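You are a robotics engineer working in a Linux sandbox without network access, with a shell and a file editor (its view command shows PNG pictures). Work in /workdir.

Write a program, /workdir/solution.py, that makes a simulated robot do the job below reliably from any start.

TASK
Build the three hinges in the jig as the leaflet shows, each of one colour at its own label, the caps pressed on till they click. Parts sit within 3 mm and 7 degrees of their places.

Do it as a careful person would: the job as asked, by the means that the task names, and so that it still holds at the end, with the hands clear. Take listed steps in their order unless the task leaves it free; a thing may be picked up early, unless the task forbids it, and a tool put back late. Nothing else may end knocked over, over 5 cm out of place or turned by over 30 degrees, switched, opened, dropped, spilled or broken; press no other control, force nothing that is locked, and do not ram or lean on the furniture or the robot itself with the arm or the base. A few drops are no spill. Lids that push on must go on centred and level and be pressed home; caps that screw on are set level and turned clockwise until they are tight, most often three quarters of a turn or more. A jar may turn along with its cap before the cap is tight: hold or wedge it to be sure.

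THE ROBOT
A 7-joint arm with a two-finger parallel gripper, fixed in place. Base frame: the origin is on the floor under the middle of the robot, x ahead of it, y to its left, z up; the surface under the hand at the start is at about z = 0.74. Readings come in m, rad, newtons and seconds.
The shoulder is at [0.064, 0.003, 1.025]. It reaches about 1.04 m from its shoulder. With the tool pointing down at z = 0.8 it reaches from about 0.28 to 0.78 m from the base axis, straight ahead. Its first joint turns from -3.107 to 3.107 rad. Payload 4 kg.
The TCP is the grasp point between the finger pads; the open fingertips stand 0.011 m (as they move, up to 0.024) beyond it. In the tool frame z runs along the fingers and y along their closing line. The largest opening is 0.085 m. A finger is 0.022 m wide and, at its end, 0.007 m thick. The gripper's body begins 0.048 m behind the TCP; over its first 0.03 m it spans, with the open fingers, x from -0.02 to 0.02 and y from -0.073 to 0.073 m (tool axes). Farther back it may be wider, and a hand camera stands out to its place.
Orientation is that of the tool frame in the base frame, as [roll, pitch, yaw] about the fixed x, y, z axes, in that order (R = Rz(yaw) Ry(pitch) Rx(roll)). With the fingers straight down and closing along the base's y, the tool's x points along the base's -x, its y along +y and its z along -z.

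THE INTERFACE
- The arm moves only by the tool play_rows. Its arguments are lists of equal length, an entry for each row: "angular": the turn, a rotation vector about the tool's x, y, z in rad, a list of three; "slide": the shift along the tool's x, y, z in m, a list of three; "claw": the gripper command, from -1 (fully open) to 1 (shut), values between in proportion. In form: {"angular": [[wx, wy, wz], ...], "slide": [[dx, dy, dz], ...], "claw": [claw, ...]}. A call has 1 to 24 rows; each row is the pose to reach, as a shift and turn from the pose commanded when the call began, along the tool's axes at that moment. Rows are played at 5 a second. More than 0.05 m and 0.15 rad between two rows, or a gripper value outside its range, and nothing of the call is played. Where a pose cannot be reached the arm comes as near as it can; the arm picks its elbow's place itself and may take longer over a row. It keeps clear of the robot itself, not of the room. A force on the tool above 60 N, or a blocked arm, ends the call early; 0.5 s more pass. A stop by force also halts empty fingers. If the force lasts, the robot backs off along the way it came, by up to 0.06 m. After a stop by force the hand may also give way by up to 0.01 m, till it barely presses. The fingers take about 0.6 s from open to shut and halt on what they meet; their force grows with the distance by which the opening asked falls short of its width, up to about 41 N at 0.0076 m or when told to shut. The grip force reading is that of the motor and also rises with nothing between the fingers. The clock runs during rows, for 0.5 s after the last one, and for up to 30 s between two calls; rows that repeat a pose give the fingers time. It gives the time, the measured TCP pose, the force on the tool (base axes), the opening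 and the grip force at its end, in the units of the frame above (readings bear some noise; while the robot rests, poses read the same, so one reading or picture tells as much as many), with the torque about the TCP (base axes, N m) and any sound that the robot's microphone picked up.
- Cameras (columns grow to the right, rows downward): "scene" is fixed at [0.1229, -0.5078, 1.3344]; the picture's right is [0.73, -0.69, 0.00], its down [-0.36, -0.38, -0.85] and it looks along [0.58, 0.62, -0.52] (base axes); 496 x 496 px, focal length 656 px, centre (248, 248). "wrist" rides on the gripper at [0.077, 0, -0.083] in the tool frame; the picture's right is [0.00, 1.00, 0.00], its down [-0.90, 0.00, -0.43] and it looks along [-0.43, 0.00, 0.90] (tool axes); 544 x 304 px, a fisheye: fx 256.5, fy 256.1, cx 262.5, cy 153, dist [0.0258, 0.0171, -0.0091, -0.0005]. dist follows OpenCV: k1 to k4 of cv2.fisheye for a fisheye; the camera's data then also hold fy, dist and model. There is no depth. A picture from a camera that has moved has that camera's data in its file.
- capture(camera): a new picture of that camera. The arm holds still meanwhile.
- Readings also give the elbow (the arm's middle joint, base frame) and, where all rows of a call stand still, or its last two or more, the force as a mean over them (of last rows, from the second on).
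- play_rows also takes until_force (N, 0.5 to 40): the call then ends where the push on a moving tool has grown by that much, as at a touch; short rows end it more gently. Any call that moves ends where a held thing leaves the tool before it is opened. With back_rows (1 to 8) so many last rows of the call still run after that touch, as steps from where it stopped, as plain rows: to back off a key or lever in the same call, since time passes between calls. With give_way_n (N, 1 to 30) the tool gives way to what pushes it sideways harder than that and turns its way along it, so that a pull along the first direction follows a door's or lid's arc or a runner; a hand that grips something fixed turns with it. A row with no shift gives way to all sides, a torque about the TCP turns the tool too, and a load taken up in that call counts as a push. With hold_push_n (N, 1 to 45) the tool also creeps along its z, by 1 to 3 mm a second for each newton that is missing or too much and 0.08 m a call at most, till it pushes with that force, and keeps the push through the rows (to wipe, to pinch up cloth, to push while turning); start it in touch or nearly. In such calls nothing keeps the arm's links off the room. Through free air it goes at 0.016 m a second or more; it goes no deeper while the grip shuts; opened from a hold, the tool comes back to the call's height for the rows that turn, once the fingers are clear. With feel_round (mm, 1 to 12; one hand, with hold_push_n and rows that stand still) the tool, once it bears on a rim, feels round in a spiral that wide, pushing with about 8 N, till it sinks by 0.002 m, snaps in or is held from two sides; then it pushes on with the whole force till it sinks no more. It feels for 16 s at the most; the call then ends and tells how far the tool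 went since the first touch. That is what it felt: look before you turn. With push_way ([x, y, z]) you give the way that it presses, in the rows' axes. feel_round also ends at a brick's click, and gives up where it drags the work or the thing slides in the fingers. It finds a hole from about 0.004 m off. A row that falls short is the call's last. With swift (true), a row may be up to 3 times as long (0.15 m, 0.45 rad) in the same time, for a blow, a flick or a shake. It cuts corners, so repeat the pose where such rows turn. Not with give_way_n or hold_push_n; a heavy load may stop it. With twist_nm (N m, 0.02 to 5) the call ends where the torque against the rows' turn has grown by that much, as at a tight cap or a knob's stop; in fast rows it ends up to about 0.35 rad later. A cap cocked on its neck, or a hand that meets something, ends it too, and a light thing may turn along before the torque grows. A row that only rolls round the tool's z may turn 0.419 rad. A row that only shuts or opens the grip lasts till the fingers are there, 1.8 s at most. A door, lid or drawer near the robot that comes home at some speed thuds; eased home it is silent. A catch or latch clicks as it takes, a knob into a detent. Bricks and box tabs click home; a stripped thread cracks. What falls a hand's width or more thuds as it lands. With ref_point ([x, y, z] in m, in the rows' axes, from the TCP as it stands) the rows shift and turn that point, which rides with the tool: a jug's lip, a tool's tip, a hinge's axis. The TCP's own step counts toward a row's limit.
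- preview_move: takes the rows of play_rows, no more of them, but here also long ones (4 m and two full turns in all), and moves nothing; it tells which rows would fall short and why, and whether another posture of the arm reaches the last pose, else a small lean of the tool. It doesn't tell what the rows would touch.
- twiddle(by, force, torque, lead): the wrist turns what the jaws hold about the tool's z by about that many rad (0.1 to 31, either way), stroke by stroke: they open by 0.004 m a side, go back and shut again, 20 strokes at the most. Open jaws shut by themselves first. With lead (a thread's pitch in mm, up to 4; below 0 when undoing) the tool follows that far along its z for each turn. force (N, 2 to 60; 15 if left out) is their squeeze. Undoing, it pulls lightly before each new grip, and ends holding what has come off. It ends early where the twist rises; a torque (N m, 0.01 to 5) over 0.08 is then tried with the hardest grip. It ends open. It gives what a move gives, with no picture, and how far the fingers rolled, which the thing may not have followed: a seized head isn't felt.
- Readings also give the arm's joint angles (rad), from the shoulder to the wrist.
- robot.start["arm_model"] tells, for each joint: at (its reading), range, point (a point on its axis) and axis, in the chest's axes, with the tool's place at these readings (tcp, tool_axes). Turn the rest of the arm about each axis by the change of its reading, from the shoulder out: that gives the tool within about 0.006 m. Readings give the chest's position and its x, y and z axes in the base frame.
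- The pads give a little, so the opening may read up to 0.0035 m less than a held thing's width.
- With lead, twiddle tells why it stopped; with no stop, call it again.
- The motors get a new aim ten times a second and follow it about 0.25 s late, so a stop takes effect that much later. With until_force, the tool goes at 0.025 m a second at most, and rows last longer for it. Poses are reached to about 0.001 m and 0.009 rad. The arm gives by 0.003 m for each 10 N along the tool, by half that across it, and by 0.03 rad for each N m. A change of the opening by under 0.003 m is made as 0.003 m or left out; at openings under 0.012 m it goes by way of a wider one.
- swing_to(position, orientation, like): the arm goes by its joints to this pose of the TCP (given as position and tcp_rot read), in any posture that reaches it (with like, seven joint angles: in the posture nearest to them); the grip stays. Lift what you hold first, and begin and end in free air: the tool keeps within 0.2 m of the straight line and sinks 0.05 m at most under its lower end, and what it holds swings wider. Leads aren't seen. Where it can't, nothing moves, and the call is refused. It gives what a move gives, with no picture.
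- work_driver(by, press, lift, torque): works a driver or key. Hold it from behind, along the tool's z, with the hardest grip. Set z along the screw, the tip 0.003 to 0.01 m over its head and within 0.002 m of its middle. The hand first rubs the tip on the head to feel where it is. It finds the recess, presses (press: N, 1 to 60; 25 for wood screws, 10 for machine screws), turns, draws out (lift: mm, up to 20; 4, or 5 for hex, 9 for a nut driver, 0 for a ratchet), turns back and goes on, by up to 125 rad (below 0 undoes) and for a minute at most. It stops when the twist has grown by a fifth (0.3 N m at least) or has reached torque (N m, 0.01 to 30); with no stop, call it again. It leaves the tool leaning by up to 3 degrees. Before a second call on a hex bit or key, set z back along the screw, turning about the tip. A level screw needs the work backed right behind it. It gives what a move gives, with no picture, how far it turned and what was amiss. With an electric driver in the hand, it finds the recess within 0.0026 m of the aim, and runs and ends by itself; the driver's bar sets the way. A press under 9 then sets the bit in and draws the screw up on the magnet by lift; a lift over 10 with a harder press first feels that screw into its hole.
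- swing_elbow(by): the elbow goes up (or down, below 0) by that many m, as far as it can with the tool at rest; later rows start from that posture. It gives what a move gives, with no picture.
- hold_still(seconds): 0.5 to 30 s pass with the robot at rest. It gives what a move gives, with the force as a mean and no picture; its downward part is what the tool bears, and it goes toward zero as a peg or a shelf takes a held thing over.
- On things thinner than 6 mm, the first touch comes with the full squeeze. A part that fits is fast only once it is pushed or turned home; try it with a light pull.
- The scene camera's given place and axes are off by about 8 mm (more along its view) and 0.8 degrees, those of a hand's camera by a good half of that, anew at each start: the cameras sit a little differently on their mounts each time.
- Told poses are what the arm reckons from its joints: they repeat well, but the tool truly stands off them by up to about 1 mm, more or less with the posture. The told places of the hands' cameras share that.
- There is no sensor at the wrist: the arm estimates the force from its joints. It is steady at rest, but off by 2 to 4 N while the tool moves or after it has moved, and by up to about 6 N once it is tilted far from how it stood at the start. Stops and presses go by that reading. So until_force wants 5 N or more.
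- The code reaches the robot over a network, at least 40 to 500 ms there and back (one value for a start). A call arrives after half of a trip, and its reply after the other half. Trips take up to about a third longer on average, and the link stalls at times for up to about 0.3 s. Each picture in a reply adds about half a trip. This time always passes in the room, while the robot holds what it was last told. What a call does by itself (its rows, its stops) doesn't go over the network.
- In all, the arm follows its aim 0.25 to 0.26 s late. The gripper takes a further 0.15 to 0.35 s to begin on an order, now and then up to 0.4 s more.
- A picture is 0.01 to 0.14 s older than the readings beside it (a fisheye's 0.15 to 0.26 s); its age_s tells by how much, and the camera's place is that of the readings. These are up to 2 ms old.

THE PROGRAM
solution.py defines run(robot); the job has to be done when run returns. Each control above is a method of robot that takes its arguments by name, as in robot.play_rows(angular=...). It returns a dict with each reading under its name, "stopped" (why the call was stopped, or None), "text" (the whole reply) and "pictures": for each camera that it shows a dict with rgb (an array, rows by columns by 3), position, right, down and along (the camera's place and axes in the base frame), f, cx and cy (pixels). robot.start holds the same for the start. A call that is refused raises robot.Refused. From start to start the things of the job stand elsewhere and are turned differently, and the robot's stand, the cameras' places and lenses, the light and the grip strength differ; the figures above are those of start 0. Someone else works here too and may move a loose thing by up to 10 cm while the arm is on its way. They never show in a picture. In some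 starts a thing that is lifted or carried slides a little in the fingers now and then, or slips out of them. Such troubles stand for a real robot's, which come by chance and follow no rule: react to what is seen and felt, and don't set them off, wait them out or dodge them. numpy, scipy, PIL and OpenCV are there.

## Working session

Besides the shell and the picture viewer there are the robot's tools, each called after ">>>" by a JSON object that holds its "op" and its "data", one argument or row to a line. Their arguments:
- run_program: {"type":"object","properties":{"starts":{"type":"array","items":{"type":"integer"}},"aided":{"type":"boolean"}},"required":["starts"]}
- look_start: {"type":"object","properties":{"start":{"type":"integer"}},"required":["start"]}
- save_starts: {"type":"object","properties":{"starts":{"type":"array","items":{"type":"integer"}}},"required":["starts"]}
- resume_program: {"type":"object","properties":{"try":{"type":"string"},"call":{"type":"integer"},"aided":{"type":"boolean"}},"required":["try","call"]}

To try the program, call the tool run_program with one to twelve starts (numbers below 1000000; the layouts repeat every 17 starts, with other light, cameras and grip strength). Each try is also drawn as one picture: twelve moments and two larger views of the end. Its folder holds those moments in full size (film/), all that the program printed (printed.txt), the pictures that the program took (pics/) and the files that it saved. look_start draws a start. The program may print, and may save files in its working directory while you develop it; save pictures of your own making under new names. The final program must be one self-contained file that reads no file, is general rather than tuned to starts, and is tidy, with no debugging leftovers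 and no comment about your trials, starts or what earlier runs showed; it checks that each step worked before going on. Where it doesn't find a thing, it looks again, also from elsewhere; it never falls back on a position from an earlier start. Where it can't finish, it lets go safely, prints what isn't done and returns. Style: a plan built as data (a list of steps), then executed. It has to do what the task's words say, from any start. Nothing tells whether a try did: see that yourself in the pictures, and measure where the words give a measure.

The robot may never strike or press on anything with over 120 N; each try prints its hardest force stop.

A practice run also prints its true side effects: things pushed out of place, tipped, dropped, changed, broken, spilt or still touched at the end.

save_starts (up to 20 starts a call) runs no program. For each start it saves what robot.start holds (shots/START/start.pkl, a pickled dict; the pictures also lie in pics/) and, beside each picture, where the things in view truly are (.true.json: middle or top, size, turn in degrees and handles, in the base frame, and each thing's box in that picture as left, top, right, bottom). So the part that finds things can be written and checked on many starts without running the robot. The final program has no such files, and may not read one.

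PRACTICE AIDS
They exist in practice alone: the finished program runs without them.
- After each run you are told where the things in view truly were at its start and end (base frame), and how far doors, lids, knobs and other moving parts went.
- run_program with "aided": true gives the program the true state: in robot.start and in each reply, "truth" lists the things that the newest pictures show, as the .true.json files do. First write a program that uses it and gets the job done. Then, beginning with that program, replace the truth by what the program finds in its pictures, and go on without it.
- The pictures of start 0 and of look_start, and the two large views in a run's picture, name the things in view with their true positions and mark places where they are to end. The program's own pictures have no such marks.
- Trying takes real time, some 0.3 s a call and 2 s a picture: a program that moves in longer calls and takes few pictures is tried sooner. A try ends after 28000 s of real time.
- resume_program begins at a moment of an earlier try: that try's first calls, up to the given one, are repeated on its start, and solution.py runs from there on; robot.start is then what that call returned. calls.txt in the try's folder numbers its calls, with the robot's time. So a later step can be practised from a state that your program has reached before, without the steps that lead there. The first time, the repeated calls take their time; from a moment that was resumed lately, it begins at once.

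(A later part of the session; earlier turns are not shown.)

View /workdir/tmp/a.png

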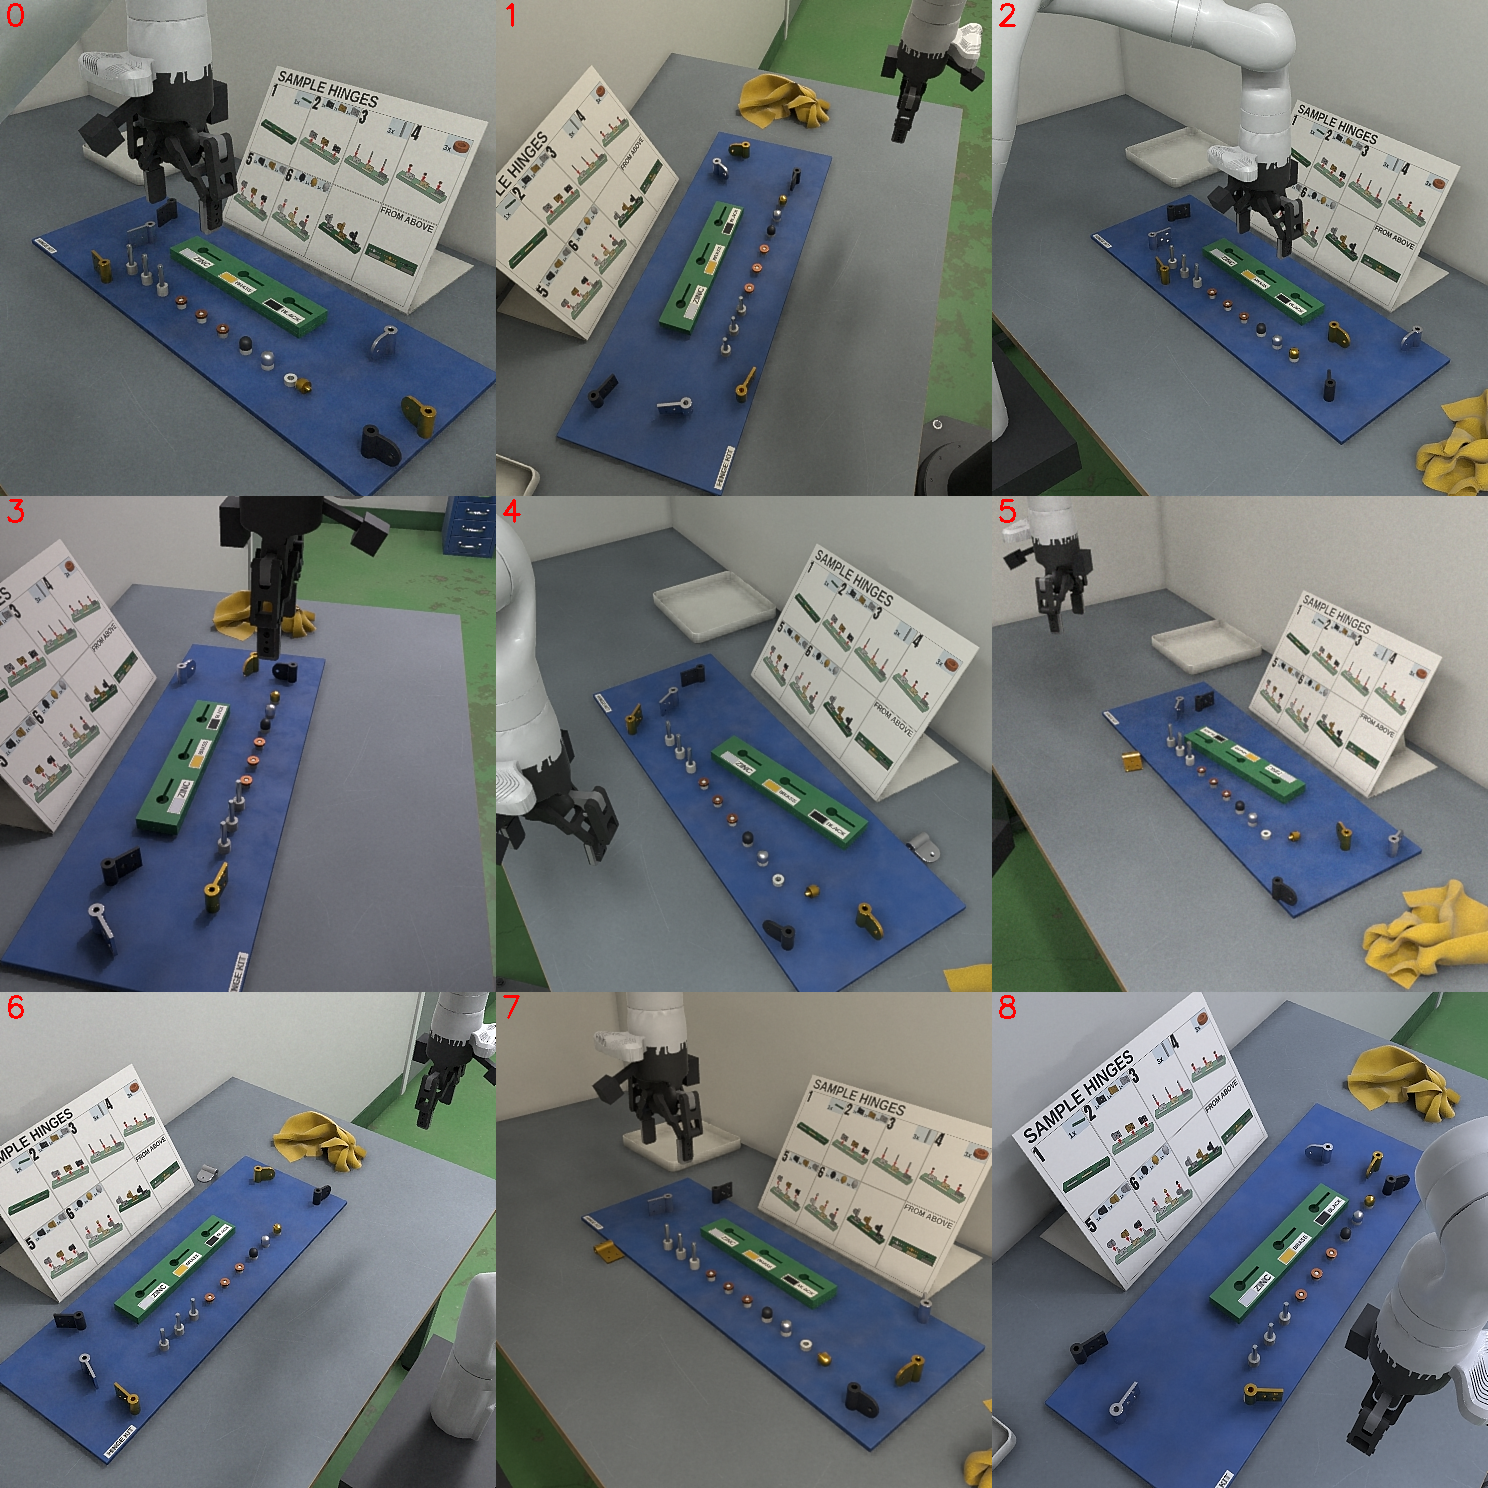

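View /workdir/tmp/a2.png

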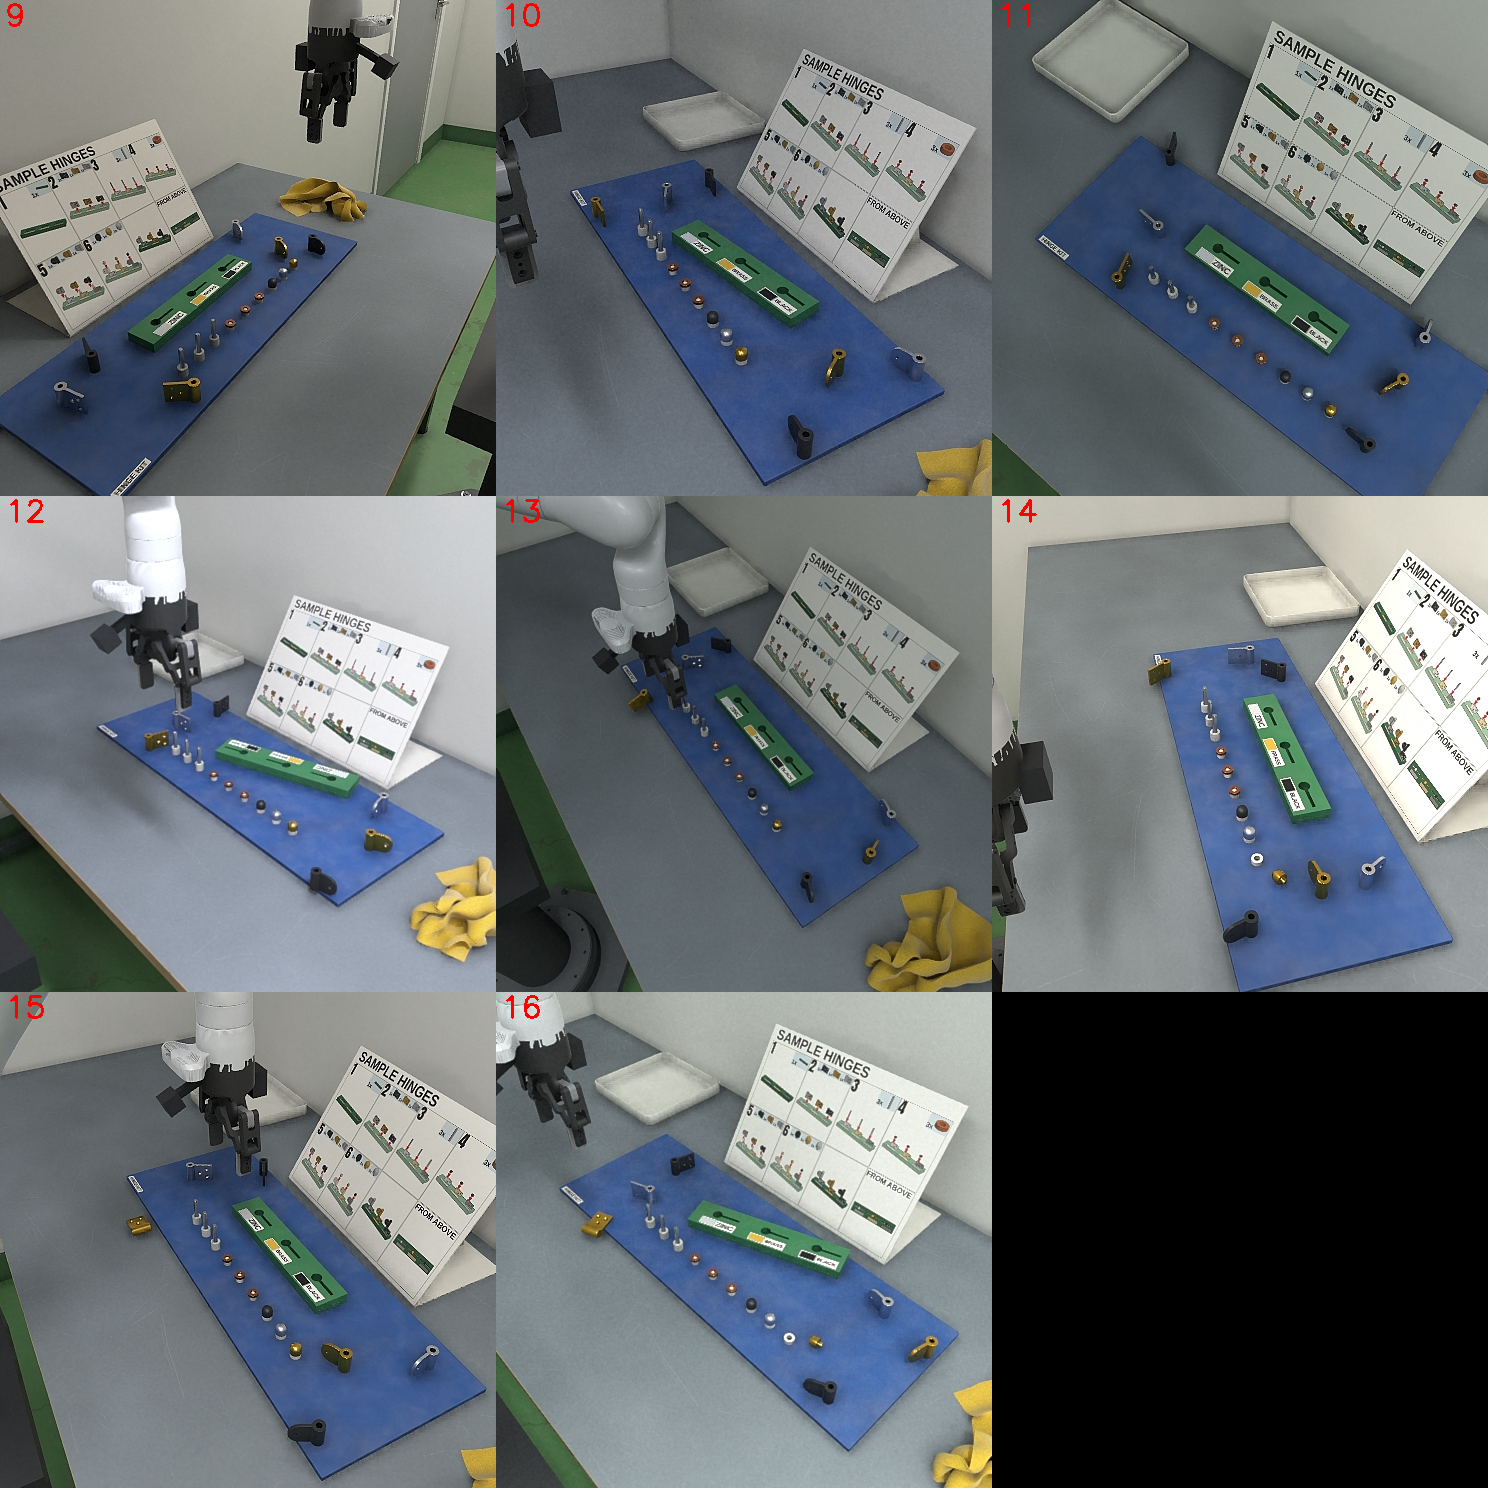

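View /workdir/tmp/b.png

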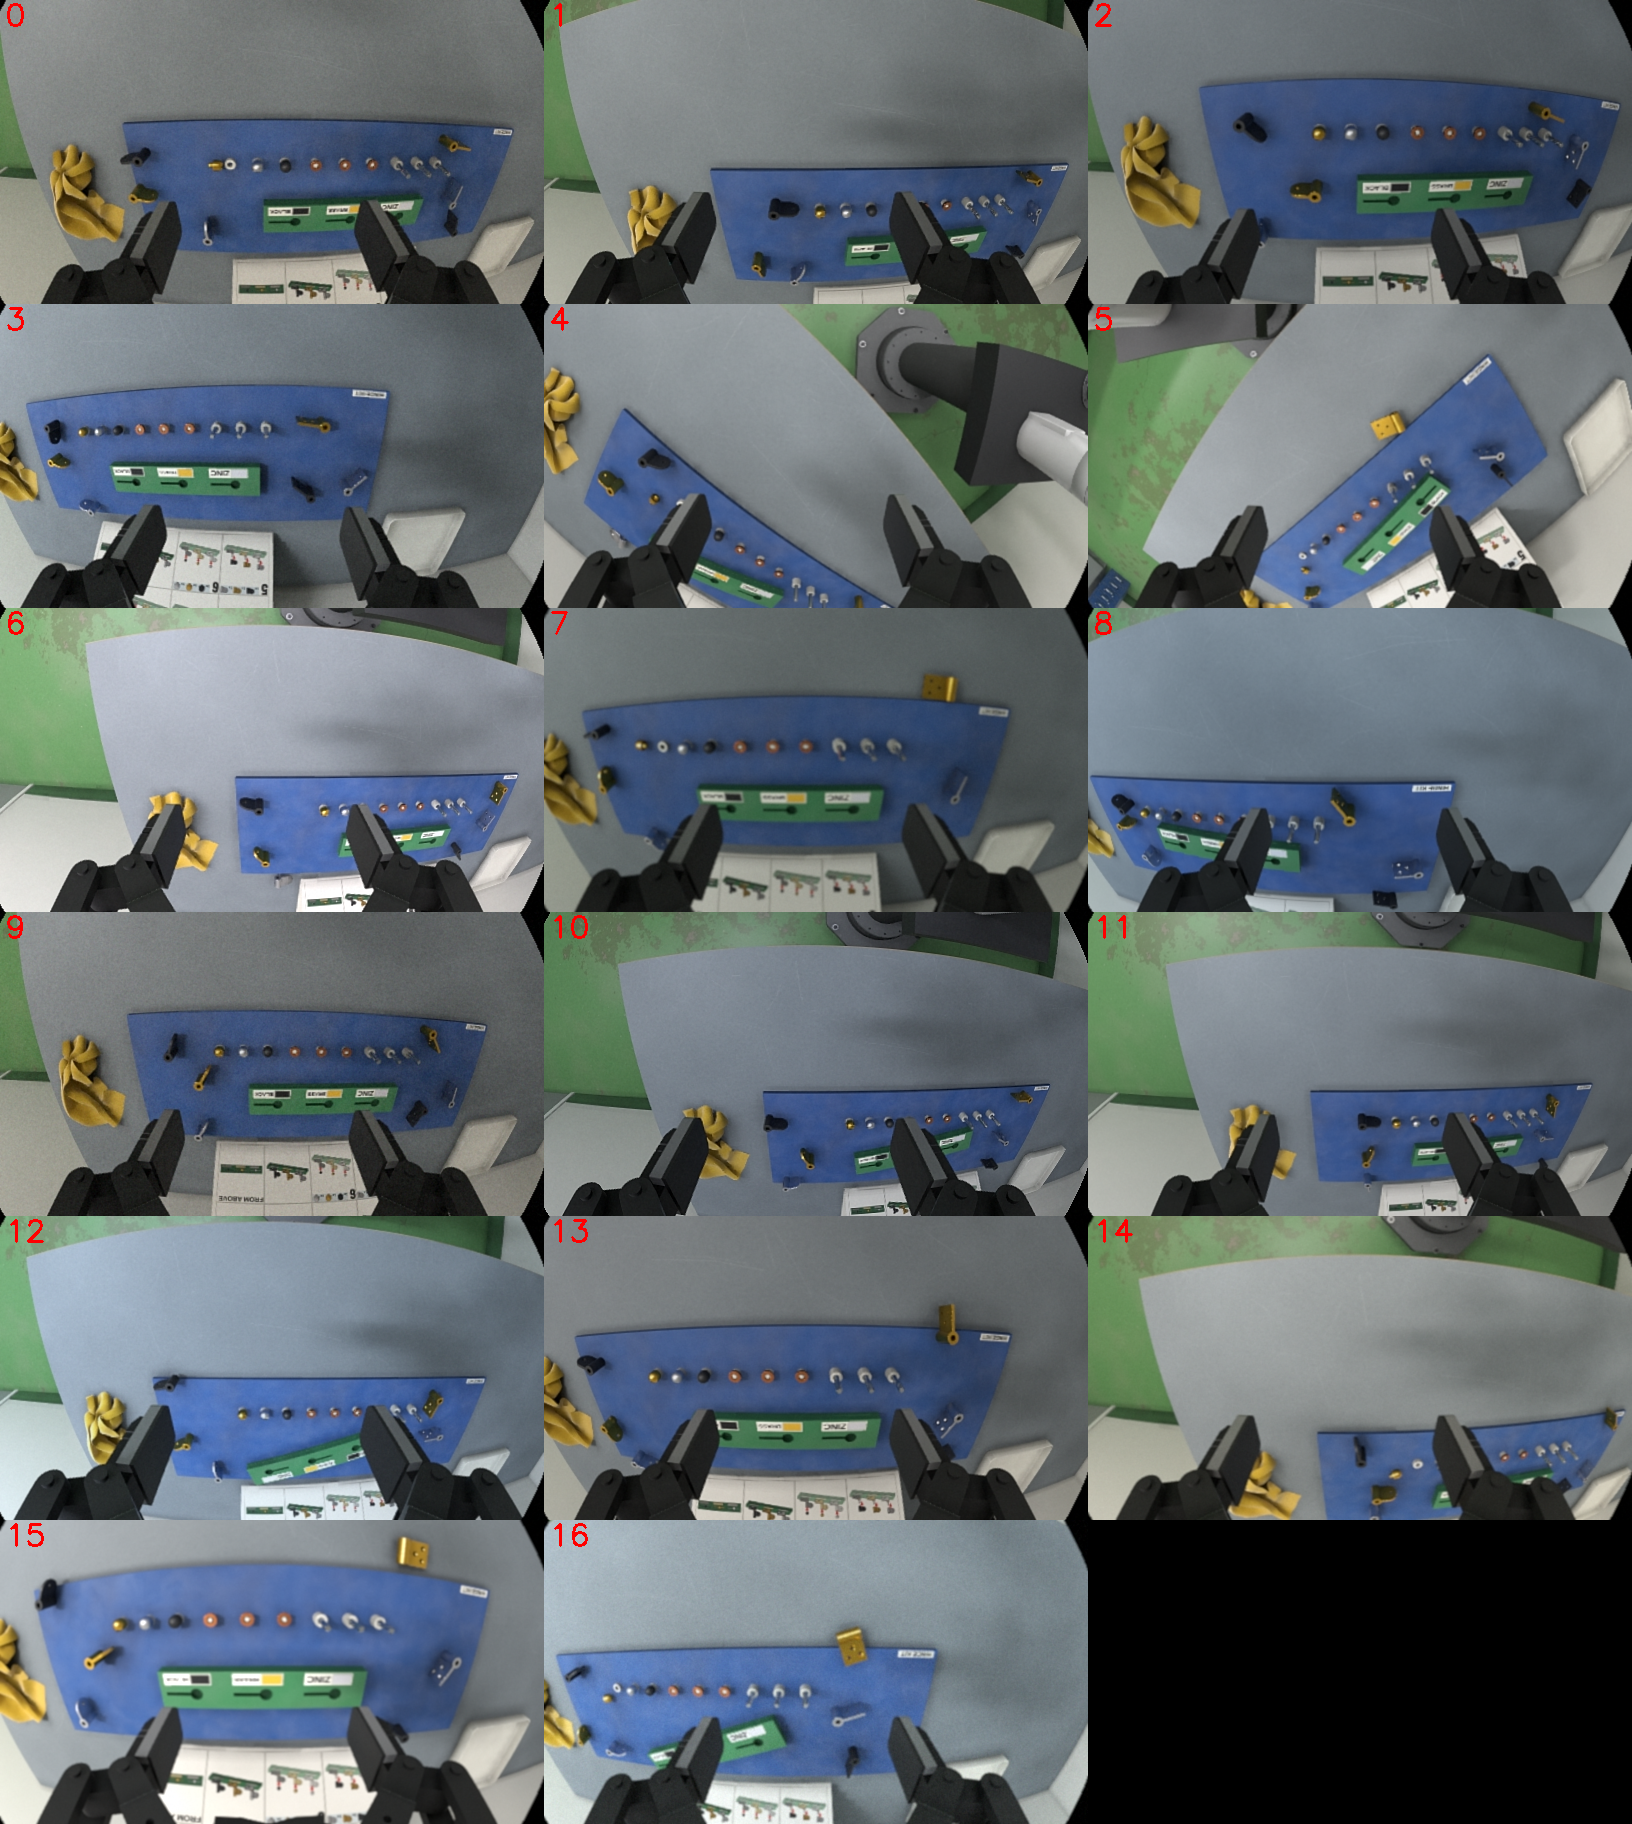

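>>> {"op": "look_start", "data": {
  "start": 12
}}

```text
t: 0.0
position: [0.4156, -0.1324, 1.0902]
tcp_rot: [3.142, 0.0, -3.141]
force: [0.0, 0.0, 0.0]
wrist_torque: [0.0, 0.0, 0.0]
gripper_width: 0.0852
gripper_force: 0.0
joint angles: [0.147, 0.171, 0.618, 1.555, -0.099, 1.449, -2.665]
elbow: [0.1349, 0.0051, 1.439]
chest position: [0.0001, -0.0001, 1.025]
chest axes: [[1.0, 0.0, 0.0], [0.0, 1.0, 0.0], [0.0, 0.0, 1.0]]
pictures: runs/002_start12/pics/000_scene.png, runs/002_start12/pics/000_wrist.png
```

```bash
cd /workdir; ls -R runs; python3 -c "
import cv2,numpy as np
a=cv2.imread('runs/002_start12/pics/000_scene.png');print(a.shape)
cv2.imwrite('tmp/a.png',cv2.resize(a,None,fx=2.5,fy=2.5,interpolation=cv2.INTER_CUBIC))"
```

```text
runs:
002_start12

runs/002_start12:
pics

runs/002_start12/pics:
000_scene.json
000_scene.png
000_wrist.json
000_wrist.png
(496, 496, 3)
```

View /workdir/tmp/a.png

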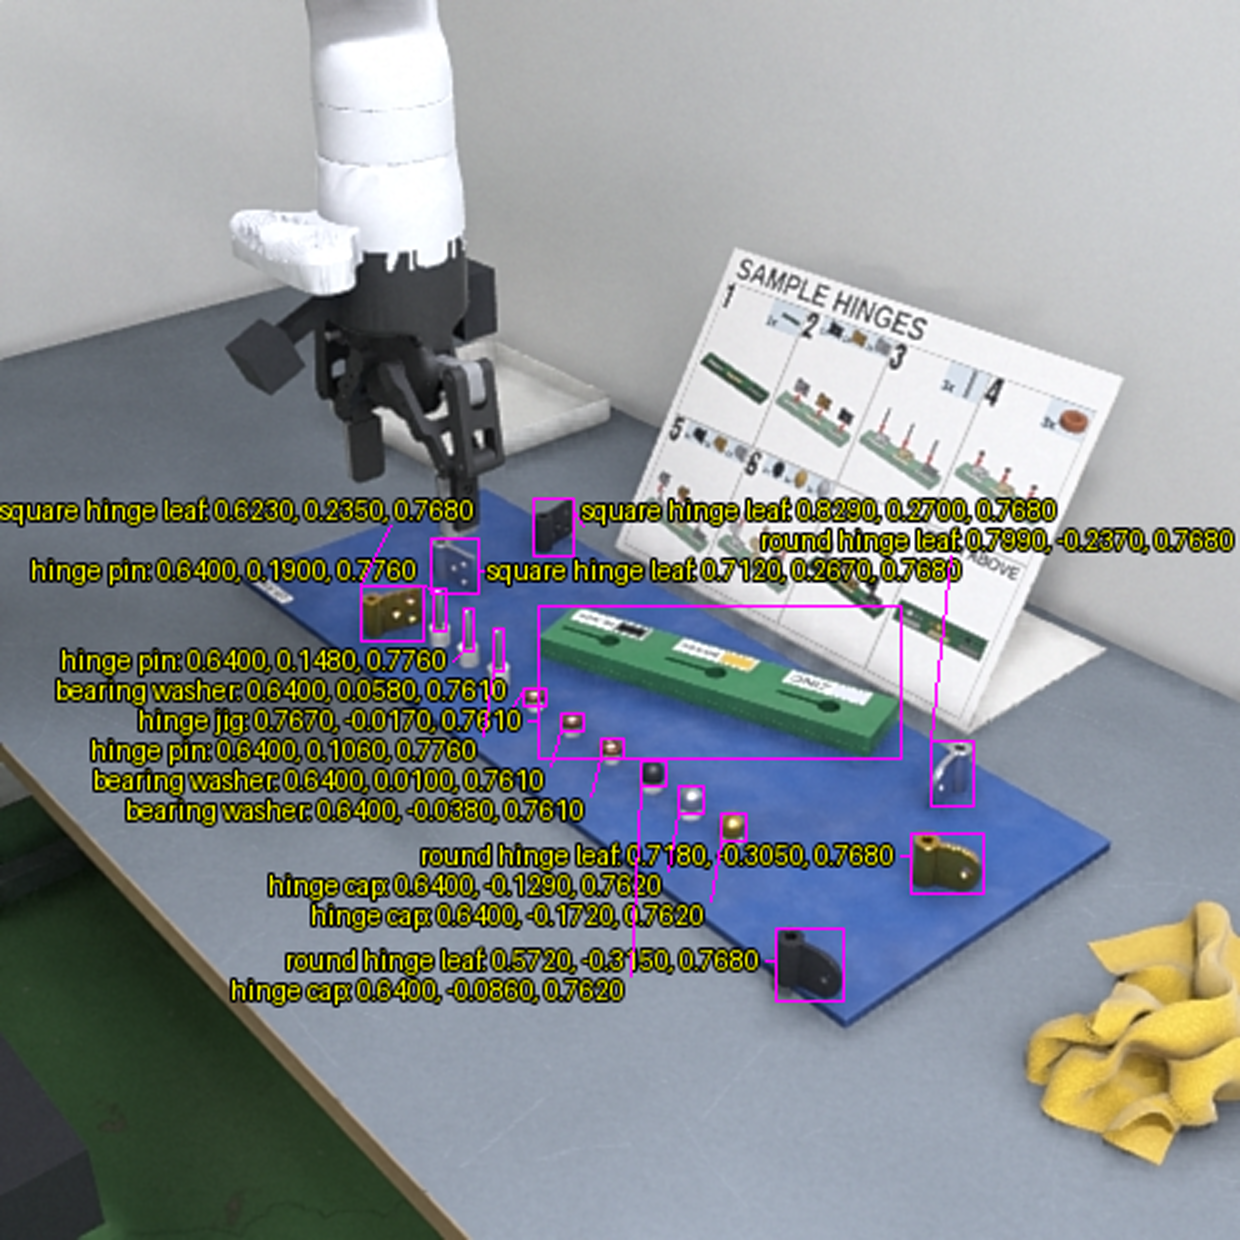

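```bash
cd /workdir; cat > tmp/g.py <<'E'
import pickle,numpy as np
from scipy.optimize import least_squares
d=pickle.load(open('shots/0/start.pkl','rb'));c=d['pictures']['scene']
def ray(u,v): 
    r=c['along']+c['right']*(u-c['cx'])/c['f']+c['down']*(v-c['cy'])/c['f'];return r
def onz(u,v,z):
    r=ray(u,v);return c['position']+r*(z-c['position'][2])/r[2]
a=onz(1225/3,940/3,.74);b=onz(670/3,660/3,.74);print(a,b)
for (u,v),y in (((1465/3,365/3),a[1]),((832/3,198/3),b[1])):
    r=ray(u,v);print(c['position']+r*(y-c['position'][1])/r[1])
print('back',onz(1420/3,797/3,.74))
print('mat',onz(97/3,718/3,.75),onz(1495/3,1125/3,.75),onz(1085/3,1495/3,.75))
E
python3 tmp/g.py
```

```text
[ 0.83193248 -0.10210908  0.74      ] [0.81994947 0.30034575 0.74      ]
[ 0.9644222  -0.10210908  1.00512062]
[0.95409608 0.30034575 1.00047096]
back [ 1.01894461 -0.09983099  0.74      ]
mat [0.52087678 0.46233832 0.75      ] [ 0.79515111 -0.26543616  0.75      ] [ 0.51747605 -0.26229804  0.75      ]
```

```bash
cd /workdir; mkdir -p dev; cat > dev/lib0.py <<'E'
import numpy as np, pickle, math
from scipy.spatial.transform import Rotation as Rot
def rpy(r): return Rot.from_euler('xyz', r).as_matrix()
def down(yaw=0., pitch=0.):
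    """tool down, camera on the -heading side; pitch>0 points the fingers toward the heading"""
    return Rot.from_euler('z', yaw).as_matrix() @ Rot.from_euler('y', -pitch).as_matrix() @ np.diag([-1., 1., -1.])
class Arm:
    def __init__(s, robot):
        s.r = robot; s.last = robot.start; s.claw = -1.
        s.p = np.array(robot.start['position']); s.R = rpy(robot.start['tcp_rot']); s.log = []
    def rows(s, poses, claw=None, **kw):
        if claw is not None: s.claw = claw
        ang = [Rot.from_matrix(s.R.T @ R).as_rotvec().tolist() for p, R in poses]
        sl = [(s.R.T @ (p - s.p)).tolist() for p, R in poses]
        o = s.r.play_rows(angular=ang, slide=sl, claw=[s.claw] * len(poses), **kw)
        s.last = o
        if o['stopped']:
            s.p = np.array(o['position']); s.R = rpy(o['tcp_rot'])
        else:
            s.p, s.R = poses[-1]
        return o
    def go(s, p, R=None, step=.04, claw=None, rest=0, **kw):
        p = np.array(p, float); R = s.R if R is None else R
        w = Rot.from_matrix(s.R.T @ R).as_rotvec()
        n = max(1, math.ceil(np.linalg.norm(p - s.p) / step), math.ceil(np.linalg.norm(w) / .14))
        P = [(s.p + (p - s.p) * k / n, s.R @ Rot.from_rotvec(w * k / n).as_matrix()) for k in range(1, n + 1)]
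        P += [P[-1]] * rest
        for i in range(0, len(P), 24):
            o = s.rows(P[i:i + 24], claw, **kw)
            if o['stopped']: break
        return o
    def shot(s, cam='wrist'):
        o = s.r.capture(camera=cam); s.log.append({k: v for k, v in o.items()}); return o
    def save(s): pickle.dump(s.log, open('log.pkl', 'wb'))
CAM = np.array([.077, 0, -.083]); CAMR = np.array([[0, 1, 0], [-.903, 0, -.43], [-.43, 0, .903]]).T
def view(target, dist, yaw, pitch, off=0.):
    R = down(yaw, pitch)
    ax = R @ CAMR @ np.array([0, math.sin(off), math.cos(off)])
    return np.array(target) - ax * dist - R @ CAM, R
E
cat dev/lib0.py > solution.py; cat >> solution.py <<'E'
def run(robot):
    a = Arm(robot)
    o = a.go(a.p + [0, 0.05, 0]); print(o['text'], o.keys(), o.get('pictures', {}).keys())
    print(a.shot()['text'])
    b = np.array([.826, 0, .74]); u = np.array([.134, 0, .263]) / .295
    for s_, y in [(.15,.1),(.2, .25), (.2, .15), (.2, .05), (.2, -.05), (.09, .25), (.09, .15), (.09, .05), (.09, -.05)]:
        p, R = view(b + u * s_ + [0, y, 0], .3 if s_==.15 else .165, 0, math.radians(38))
        o = a.go(p, R, rest=2); print(np.round(p, 4), o['position'], o['tcp_rot'], o['stopped'], o['t'])
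        a.shot()
    a.go([.55,.1,.95],down())
    for t, yaw, pit in [([.69,.13,.772],0,-.3),([.69,.22,.772],0,-.3),([.69,.04,.772],0,-.3),([.59,.25,.79],0,0),([.59,.11,.77],0,0),([.59,-.05,.77],0,0),([.548,.316,.786],0,-.3),([.548,.316,.786],0,.5),([.6,-.23,.786],0,-.3),([.6,-.23,.786],0,.5)]:
        p, R = view(t, .16, yaw, pit)
        o = a.go(p, R, rest=2); print(np.round(p, 4), o['position'], o['tcp_rot'], o['stopped'], o['t'])
        a.shot()
    print(o['text'])
    a.save()
E
```

```text
(no output)
```

>>> {"op": "run_program", "data": {
  "starts": [0],
  "aided": true
}}

```text
start 0: the program ran to its end; ended at 62 s after 41 calls; force stops 0; side effects: none; picture: runs/003_start0/film.png
truly, at the start (base frame, m): hinge jig middle [0.69, 0.13, 0.761], turned -90.0 degrees; square hinge leaf middle [0.654, 0.352, 0.768], turned 174.0 degrees; hinge pin middle [0.59, 0.29, 0.776], turned -90.0 degrees; bearing washer middle [0.59, 0.158, 0.761], turned -90.0 degrees; round hinge leaf middle [0.717, -0.12, 0.768], turned -180.0 degrees; square hinge leaf middle [0.548, 0.316, 0.768], turned 83.0 degrees; hinge pin middle [0.59, 0.248, 0.776], turned -90.0 degrees; bearing washer middle [0.59, 0.11, 0.761], turned -90.0 degrees; round hinge leaf middle [0.645, -0.226, 0.768], turned 80.0 degrees; square hinge leaf middle [0.737, 0.391, 0.768], turned -162.0 degrees; hinge pin middle [0.59, 0.206, 0.776], turned -90.0 degrees; bearing washer middle [0.59, 0.062, 0.761], turned -90.0 degrees; round hinge leaf middle [0.573, -0.23, 0.768], turned -84.0 degrees; hinge cap middle [0.59, -0.029, 0.762], turned -90.0 degrees; hinge cap middle [0.591, -0.095, 0.759], turned 4.0 degrees; hinge cap middle [0.59, 0.014, 0.762], turned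 -90.0 degrees
truly, at the end (base frame, m): hinge jig middle [0.69, 0.13, 0.761], turned -90.0 degrees; square hinge leaf middle [0.654, 0.352, 0.768], turned 174.0 degrees; hinge pin middle [0.59, 0.29, 0.776], turned -90.0 degrees; bearing washer middle [0.59, 0.158, 0.761], turned -90.0 degrees; round hinge leaf middle [0.717, -0.12, 0.768], turned -180.0 degrees; square hinge leaf middle [0.548, 0.316, 0.768], turned 83.0 degrees; hinge pin middle [0.59, 0.248, 0.776], turned -90.0 degrees; bearing washer middle [0.59, 0.11, 0.761], turned -90.0 degrees; round hinge leaf middle [0.645, -0.226, 0.768], turned 80.0 degrees; square hinge leaf middle [0.737, 0.391, 0.768], turned -162.0 degrees; hinge pin middle [0.59, 0.206, 0.776], turned -90.0 degrees; bearing washer middle [0.59, 0.062, 0.761], turned -90.0 degrees; round hinge leaf middle [0.573, -0.23, 0.768], turned -84.0 degrees; hinge cap middle [0.59, -0.029, 0.762], turned -90.0 degrees; hinge cap middle [0.591, -0.095, 0.759], turned 4.0 degrees; hinge cap middle [0.59, 0.014, 0.762], turned -90.0 degrees
 0.0853
gripper_force: 0.1
joint angles: [2.33, -0.773, 1.517, 1.609, 0.775, 1.583, 2.314]
elbow: [0.268, -0.2019, 1.33]
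joints allow a turn about the tool's z of: [6.109, -1.047]
chest position: [0.0, 0.0001, 1.0248]
chest axes: [[1.0, 0.0, 0.0], [0.0, 1.0, 0.0], [0.0, 0.0, 1.0]] dict_keys(['stopped', 'text', 't', 'position', 'tcp_rot', 'force', 'wrist_torque', 'gripper_width', 'gripper_force', 'joint angles', 'elbow', "joints allow a turn about the tool's z of", 'chest position', 'chest axes', 'truth', 'pictures']) dict_keys([])
taken
[0.7375 0.1    0.9898] [0.7376, 0.1008, 0.9903] [-3.138, 0.665, -3.135] None 4.6
[0.881 0.25  0.974] [0.8481, 0.2146, 0.9772] [3.14, 0.664, 3.14] None 7.6
[0.881 0.15  0.974] [0.8478, 0.1148, 0.9779] [3.138, 0.664, 3.14] None 10.2
[0.881 0.05  0.974] [0.8479, 0.0146, 0.9773] [3.14, 0.664, 3.14] None 12.8
[ 0.881 -0.05   0.974] [0.8473, -0.0856, 0.9772] [3.14, 0.664, 3.14] None 15.5
[0.831 0.25  0.876] [0.7981, 0.2146, 0.8793] [3.14, 0.665, 3.14] None 19.1
[0.831 0.15  0.876] [0.7978, 0.1149, 0.8794] [3.14, 0.663, 3.14] None 21.7
[0.831 0.05  0.876] [0.7976, 0.0149, 0.8791] [3.14, 0.663, 3.14] None 24.3
[ 0.831 -0.05   0.876] [0.7976, -0.0852, 0.8795] [3.138, 0.663, 3.138] None 26.9
[0.716  0.13   0.8283] [0.6774, 0.0934, 0.8346] [3.138, -0.292, 3.14] None 32.8
[0.716  0.22   0.8283] [0.6765, 0.0985, 0.835] [3.14, -0.29, 3.14] None 34.6
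[0.716  0.04   0.8283] [0.6763, -0.0819, 0.8333] [3.136, -0.282, 3.14] None 37.7
[0.5982 0.25   0.8515] [0.5581, 0.1287, 0.8559] [3.14, 0.016, 3.138] None 41.1
[0.5982 0.11   0.8315] [0.558, -0.0118, 0.8352] [3.138, 0.014, 3.14] None 43.8
[ 0.5982 -0.05    0.8315] [0.5581, -0.1712, 0.8349] [3.138, 0.014, 3.14] None 46.5
[0.574  0.316  0.8423] [0.5343, 0.1948, 0.847] [3.138, -0.279, 3.14] None 50.3
[0.5257 0.316  0.8439] [0.4865, 0.1948, 0.8472] [-3.142, 0.516, 3.136] None 53.4
[ 0.626  -0.23    0.8423] [0.5742, -0.2958, 0.845] [3.136, -0.203, 3.135] None 58.3
[ 0.5777 -0.23    0.8439] [0.5259, -0.2955, 0.8418] [3.136, 0.597, 3.127] None 61.6
t: 61.6
position: [0.5259, -0.2955, 0.8418]
tcp_rot: [3.136, 0.597, 3.127]
force: [0.1, -1.9, 0.3]
mean force: [0.07, -1.97, 0.27]
wrist_torque: [0.46, -0.07, 0.15]
gripper_width: 0.0853
gripper_force: 0.2
joint angles: [1.63, -1.728, 1.183, 1.977, 1.81, 1.44, 2.73]
elbow: [0.094, -0.415, 0.9649]
joints allow a turn about the tool's z of: [5.934, -0.349]
chest position: [0.0, 0.0001, 1.0248]
chest axes: [[1.0, 0.0, 0.0], [0.0, 1.0, 0.0], [0.0, 0.0, 1.0]]
```

```bash
cd /workdir; ls -R runs/003_start0 | head -90; cat runs/003_start0/calls.txt | cut -c1-300 | head -50; head -20 runs/003_start0/printed.txt
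```

```text
runs/003_start0:
calls.txt
film
film.png
log.pkl
pics
printed.txt
solution.py

runs/003_start0/film:
00_0s.png
01_8s.png
02_13s.png
03_19s.png
04_24s.png
05_30s.png
06_30s.png
07_38s.png
08_44s.png
09_50s.png
10_58s.png
11_62s.png

runs/003_start0/pics:
000_scene.json
000_scene.png
000_wrist.json
000_wrist.png
002_wrist.json
002_wrist.png
004_wrist.json
004_wrist.png
007_wrist.json
007_wrist.png
009_wrist.json
009_wrist.png
012_wrist.json
012_wrist.png
014_wrist.json
014_wrist.png
017_wrist.json
017_wrist.png
019_wrist.json
019_wrist.png
022_wrist.json
022_wrist.png
024_wrist.json
024_wrist.png
028_wrist.json
028_wrist.png
030_wrist.json
030_wrist.png
033_wrist.json
033_wrist.png
035_wrist.json
035_wrist.png
038_wrist.json
038_wrist.png
040_wrist.json
040_wrist.png
043_wrist.json
043_wrist.png
045_wrist.json
045_wrist.png
048_wrist.json
048_wrist.png
050_wrist.json
050_wrist.png
1 1.2 s play_rows
2 1.6 s capture
3 4.6 s play_rows
4 5.0 s capture
5 7.6 s play_rows
6 8.1 s capture
7 10.2 s play_rows
8 10.7 s capture
9 12.8 s play_rows
10 13.2 s capture
11 15.5 s play_rows
12 16.0 s capture
13 19.1 s play_rows
14 19.6 s capture
15 21.7 s play_rows
16 22.2 s capture
17 24.3 s play_rows
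18 24.8 s capture
19 26.9 s play_rows
20 27.4 s capture
21 30.4 s play_rows
22 32.8 s play_rows
23 33.2 s capture
24 34.6 s play_rows
25 35.0 s capture
26 37.7 s play_rows
27 38.1 s capture
28 41.1 s play_rows
29 41.5 s capture
30 43.8 s play_rows
31 44.2 s capture
32 46.5 s play_rows
33 46.8 s capture
34 50.3 s play_rows
35 50.7 s capture
36 53.4 s play_rows
37 54.0 s capture
38 58.3 s play_rows
39 58.8 s capture
40 61.6 s play_rows
41 62.0 s capture
t: 1.2
position: [0.4772, 0.0312, 1.0284]
tcp_rot: [-3.138, 0.0, 3.14]
force: [-1.5, -2.0, 1.0]
wrist_torque: [0.36, -0.39, -0.07]
gripper_width: 0.0853
gripper_force: 0.1
joint angles: [2.33, -0.773, 1.517, 1.609, 0.775, 1.583, 2.314]
elbow: [0.268, -0.2019, 1.33]
joints allow a turn about the tool's z of: [6.109, -1.047]
chest position: [0.0, 0.0001, 1.0248]
chest axes: [[1.0, 0.0, 0.0], [0.0, 1.0, 0.0], [0.0, 0.0, 1.0]] dict_keys(['stopped', 'text', 't', 'position', 'tcp_rot', 'force', 'wrist_torque', 'gripper_width', 'gripper_force', 'joint angles', 'elbow', "joints allow a turn about the tool's z of", 'chest position', 'chest axes', 'truth', 'pictures']) dict_keys([])
taken
[0.7375 0.1    0.9898] [0.7376, 0.1008, 0.9903] [-3.138, 0.665, -3.135] None 4.6
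[0.881 0.25  0.974] [0.8481, 0.2146, 0.9772] [3.14, 0.664, 3.14] None 7.6
[0.881 0.15  0.974] [0.8478, 0.1148, 0.9779] [3.138, 0.664, 3.14] None 10.2
[0.881 0.05  0.974] [0.8479, 0.0146, 0.9773] [3.14, 0.664, 3.14] None 12.8
[ 0.881 -0.05   0.974] [0.8473, -0.0856, 0.9772] [3.14, 0.664, 3.14] None 15.5
[0.831 0.25  0.876] [0.7981, 0.2146, 0.8793] [3.14, 0.665, 3.14] None 19.1
[0.831 0.15  0.876] [0.7978, 0.1149, 0.8794] [3.14, 0.663, 3.14] None 21.7
```

View /workdir/runs/003_start0/film.png

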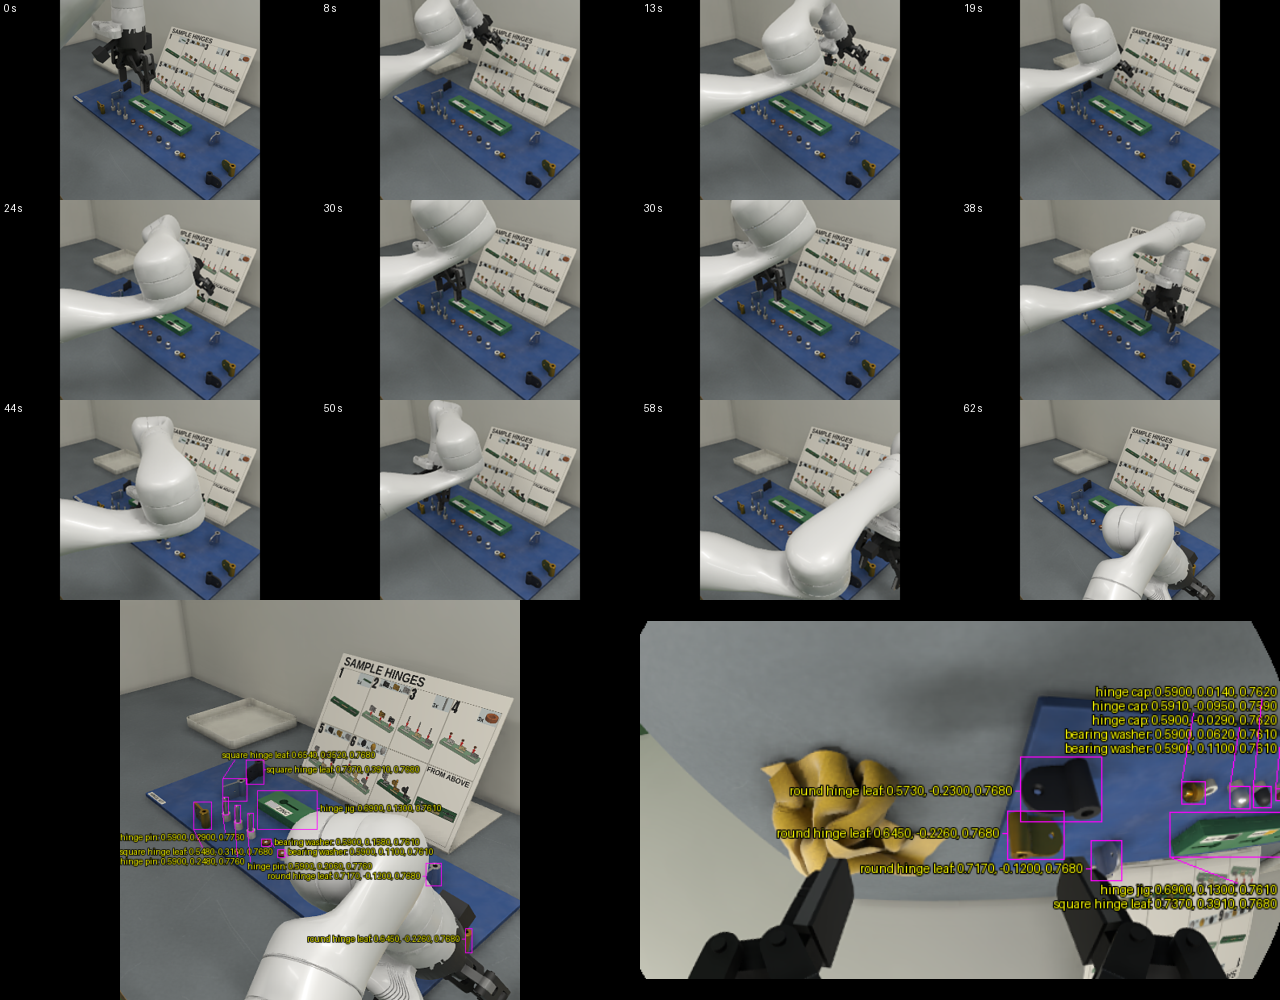

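```bash
cd /workdir; python3 -c "
import cv2,numpy as np
def L(n): 
    a=cv2.imread(f'runs/003_start0/pics/{n:03d}_wrist.png')[::-1,::-1][40:304,120:420]
    return cv2.resize(a,None,fx=2.8,fy=2.8,interpolation=cv2.INTER_CUBIC)
cv2.imwrite('tmp/a.png',np.vstack([np.hstack([L(7),L(9)]),np.hstack([L(12),L(14)])]))
cv2.imwrite('tmp/b.png',np.vstack([np.hstack([L(17),L(19)]),np.hstack([L(22),L(24)])]))
"
```

```text
(no output)
```

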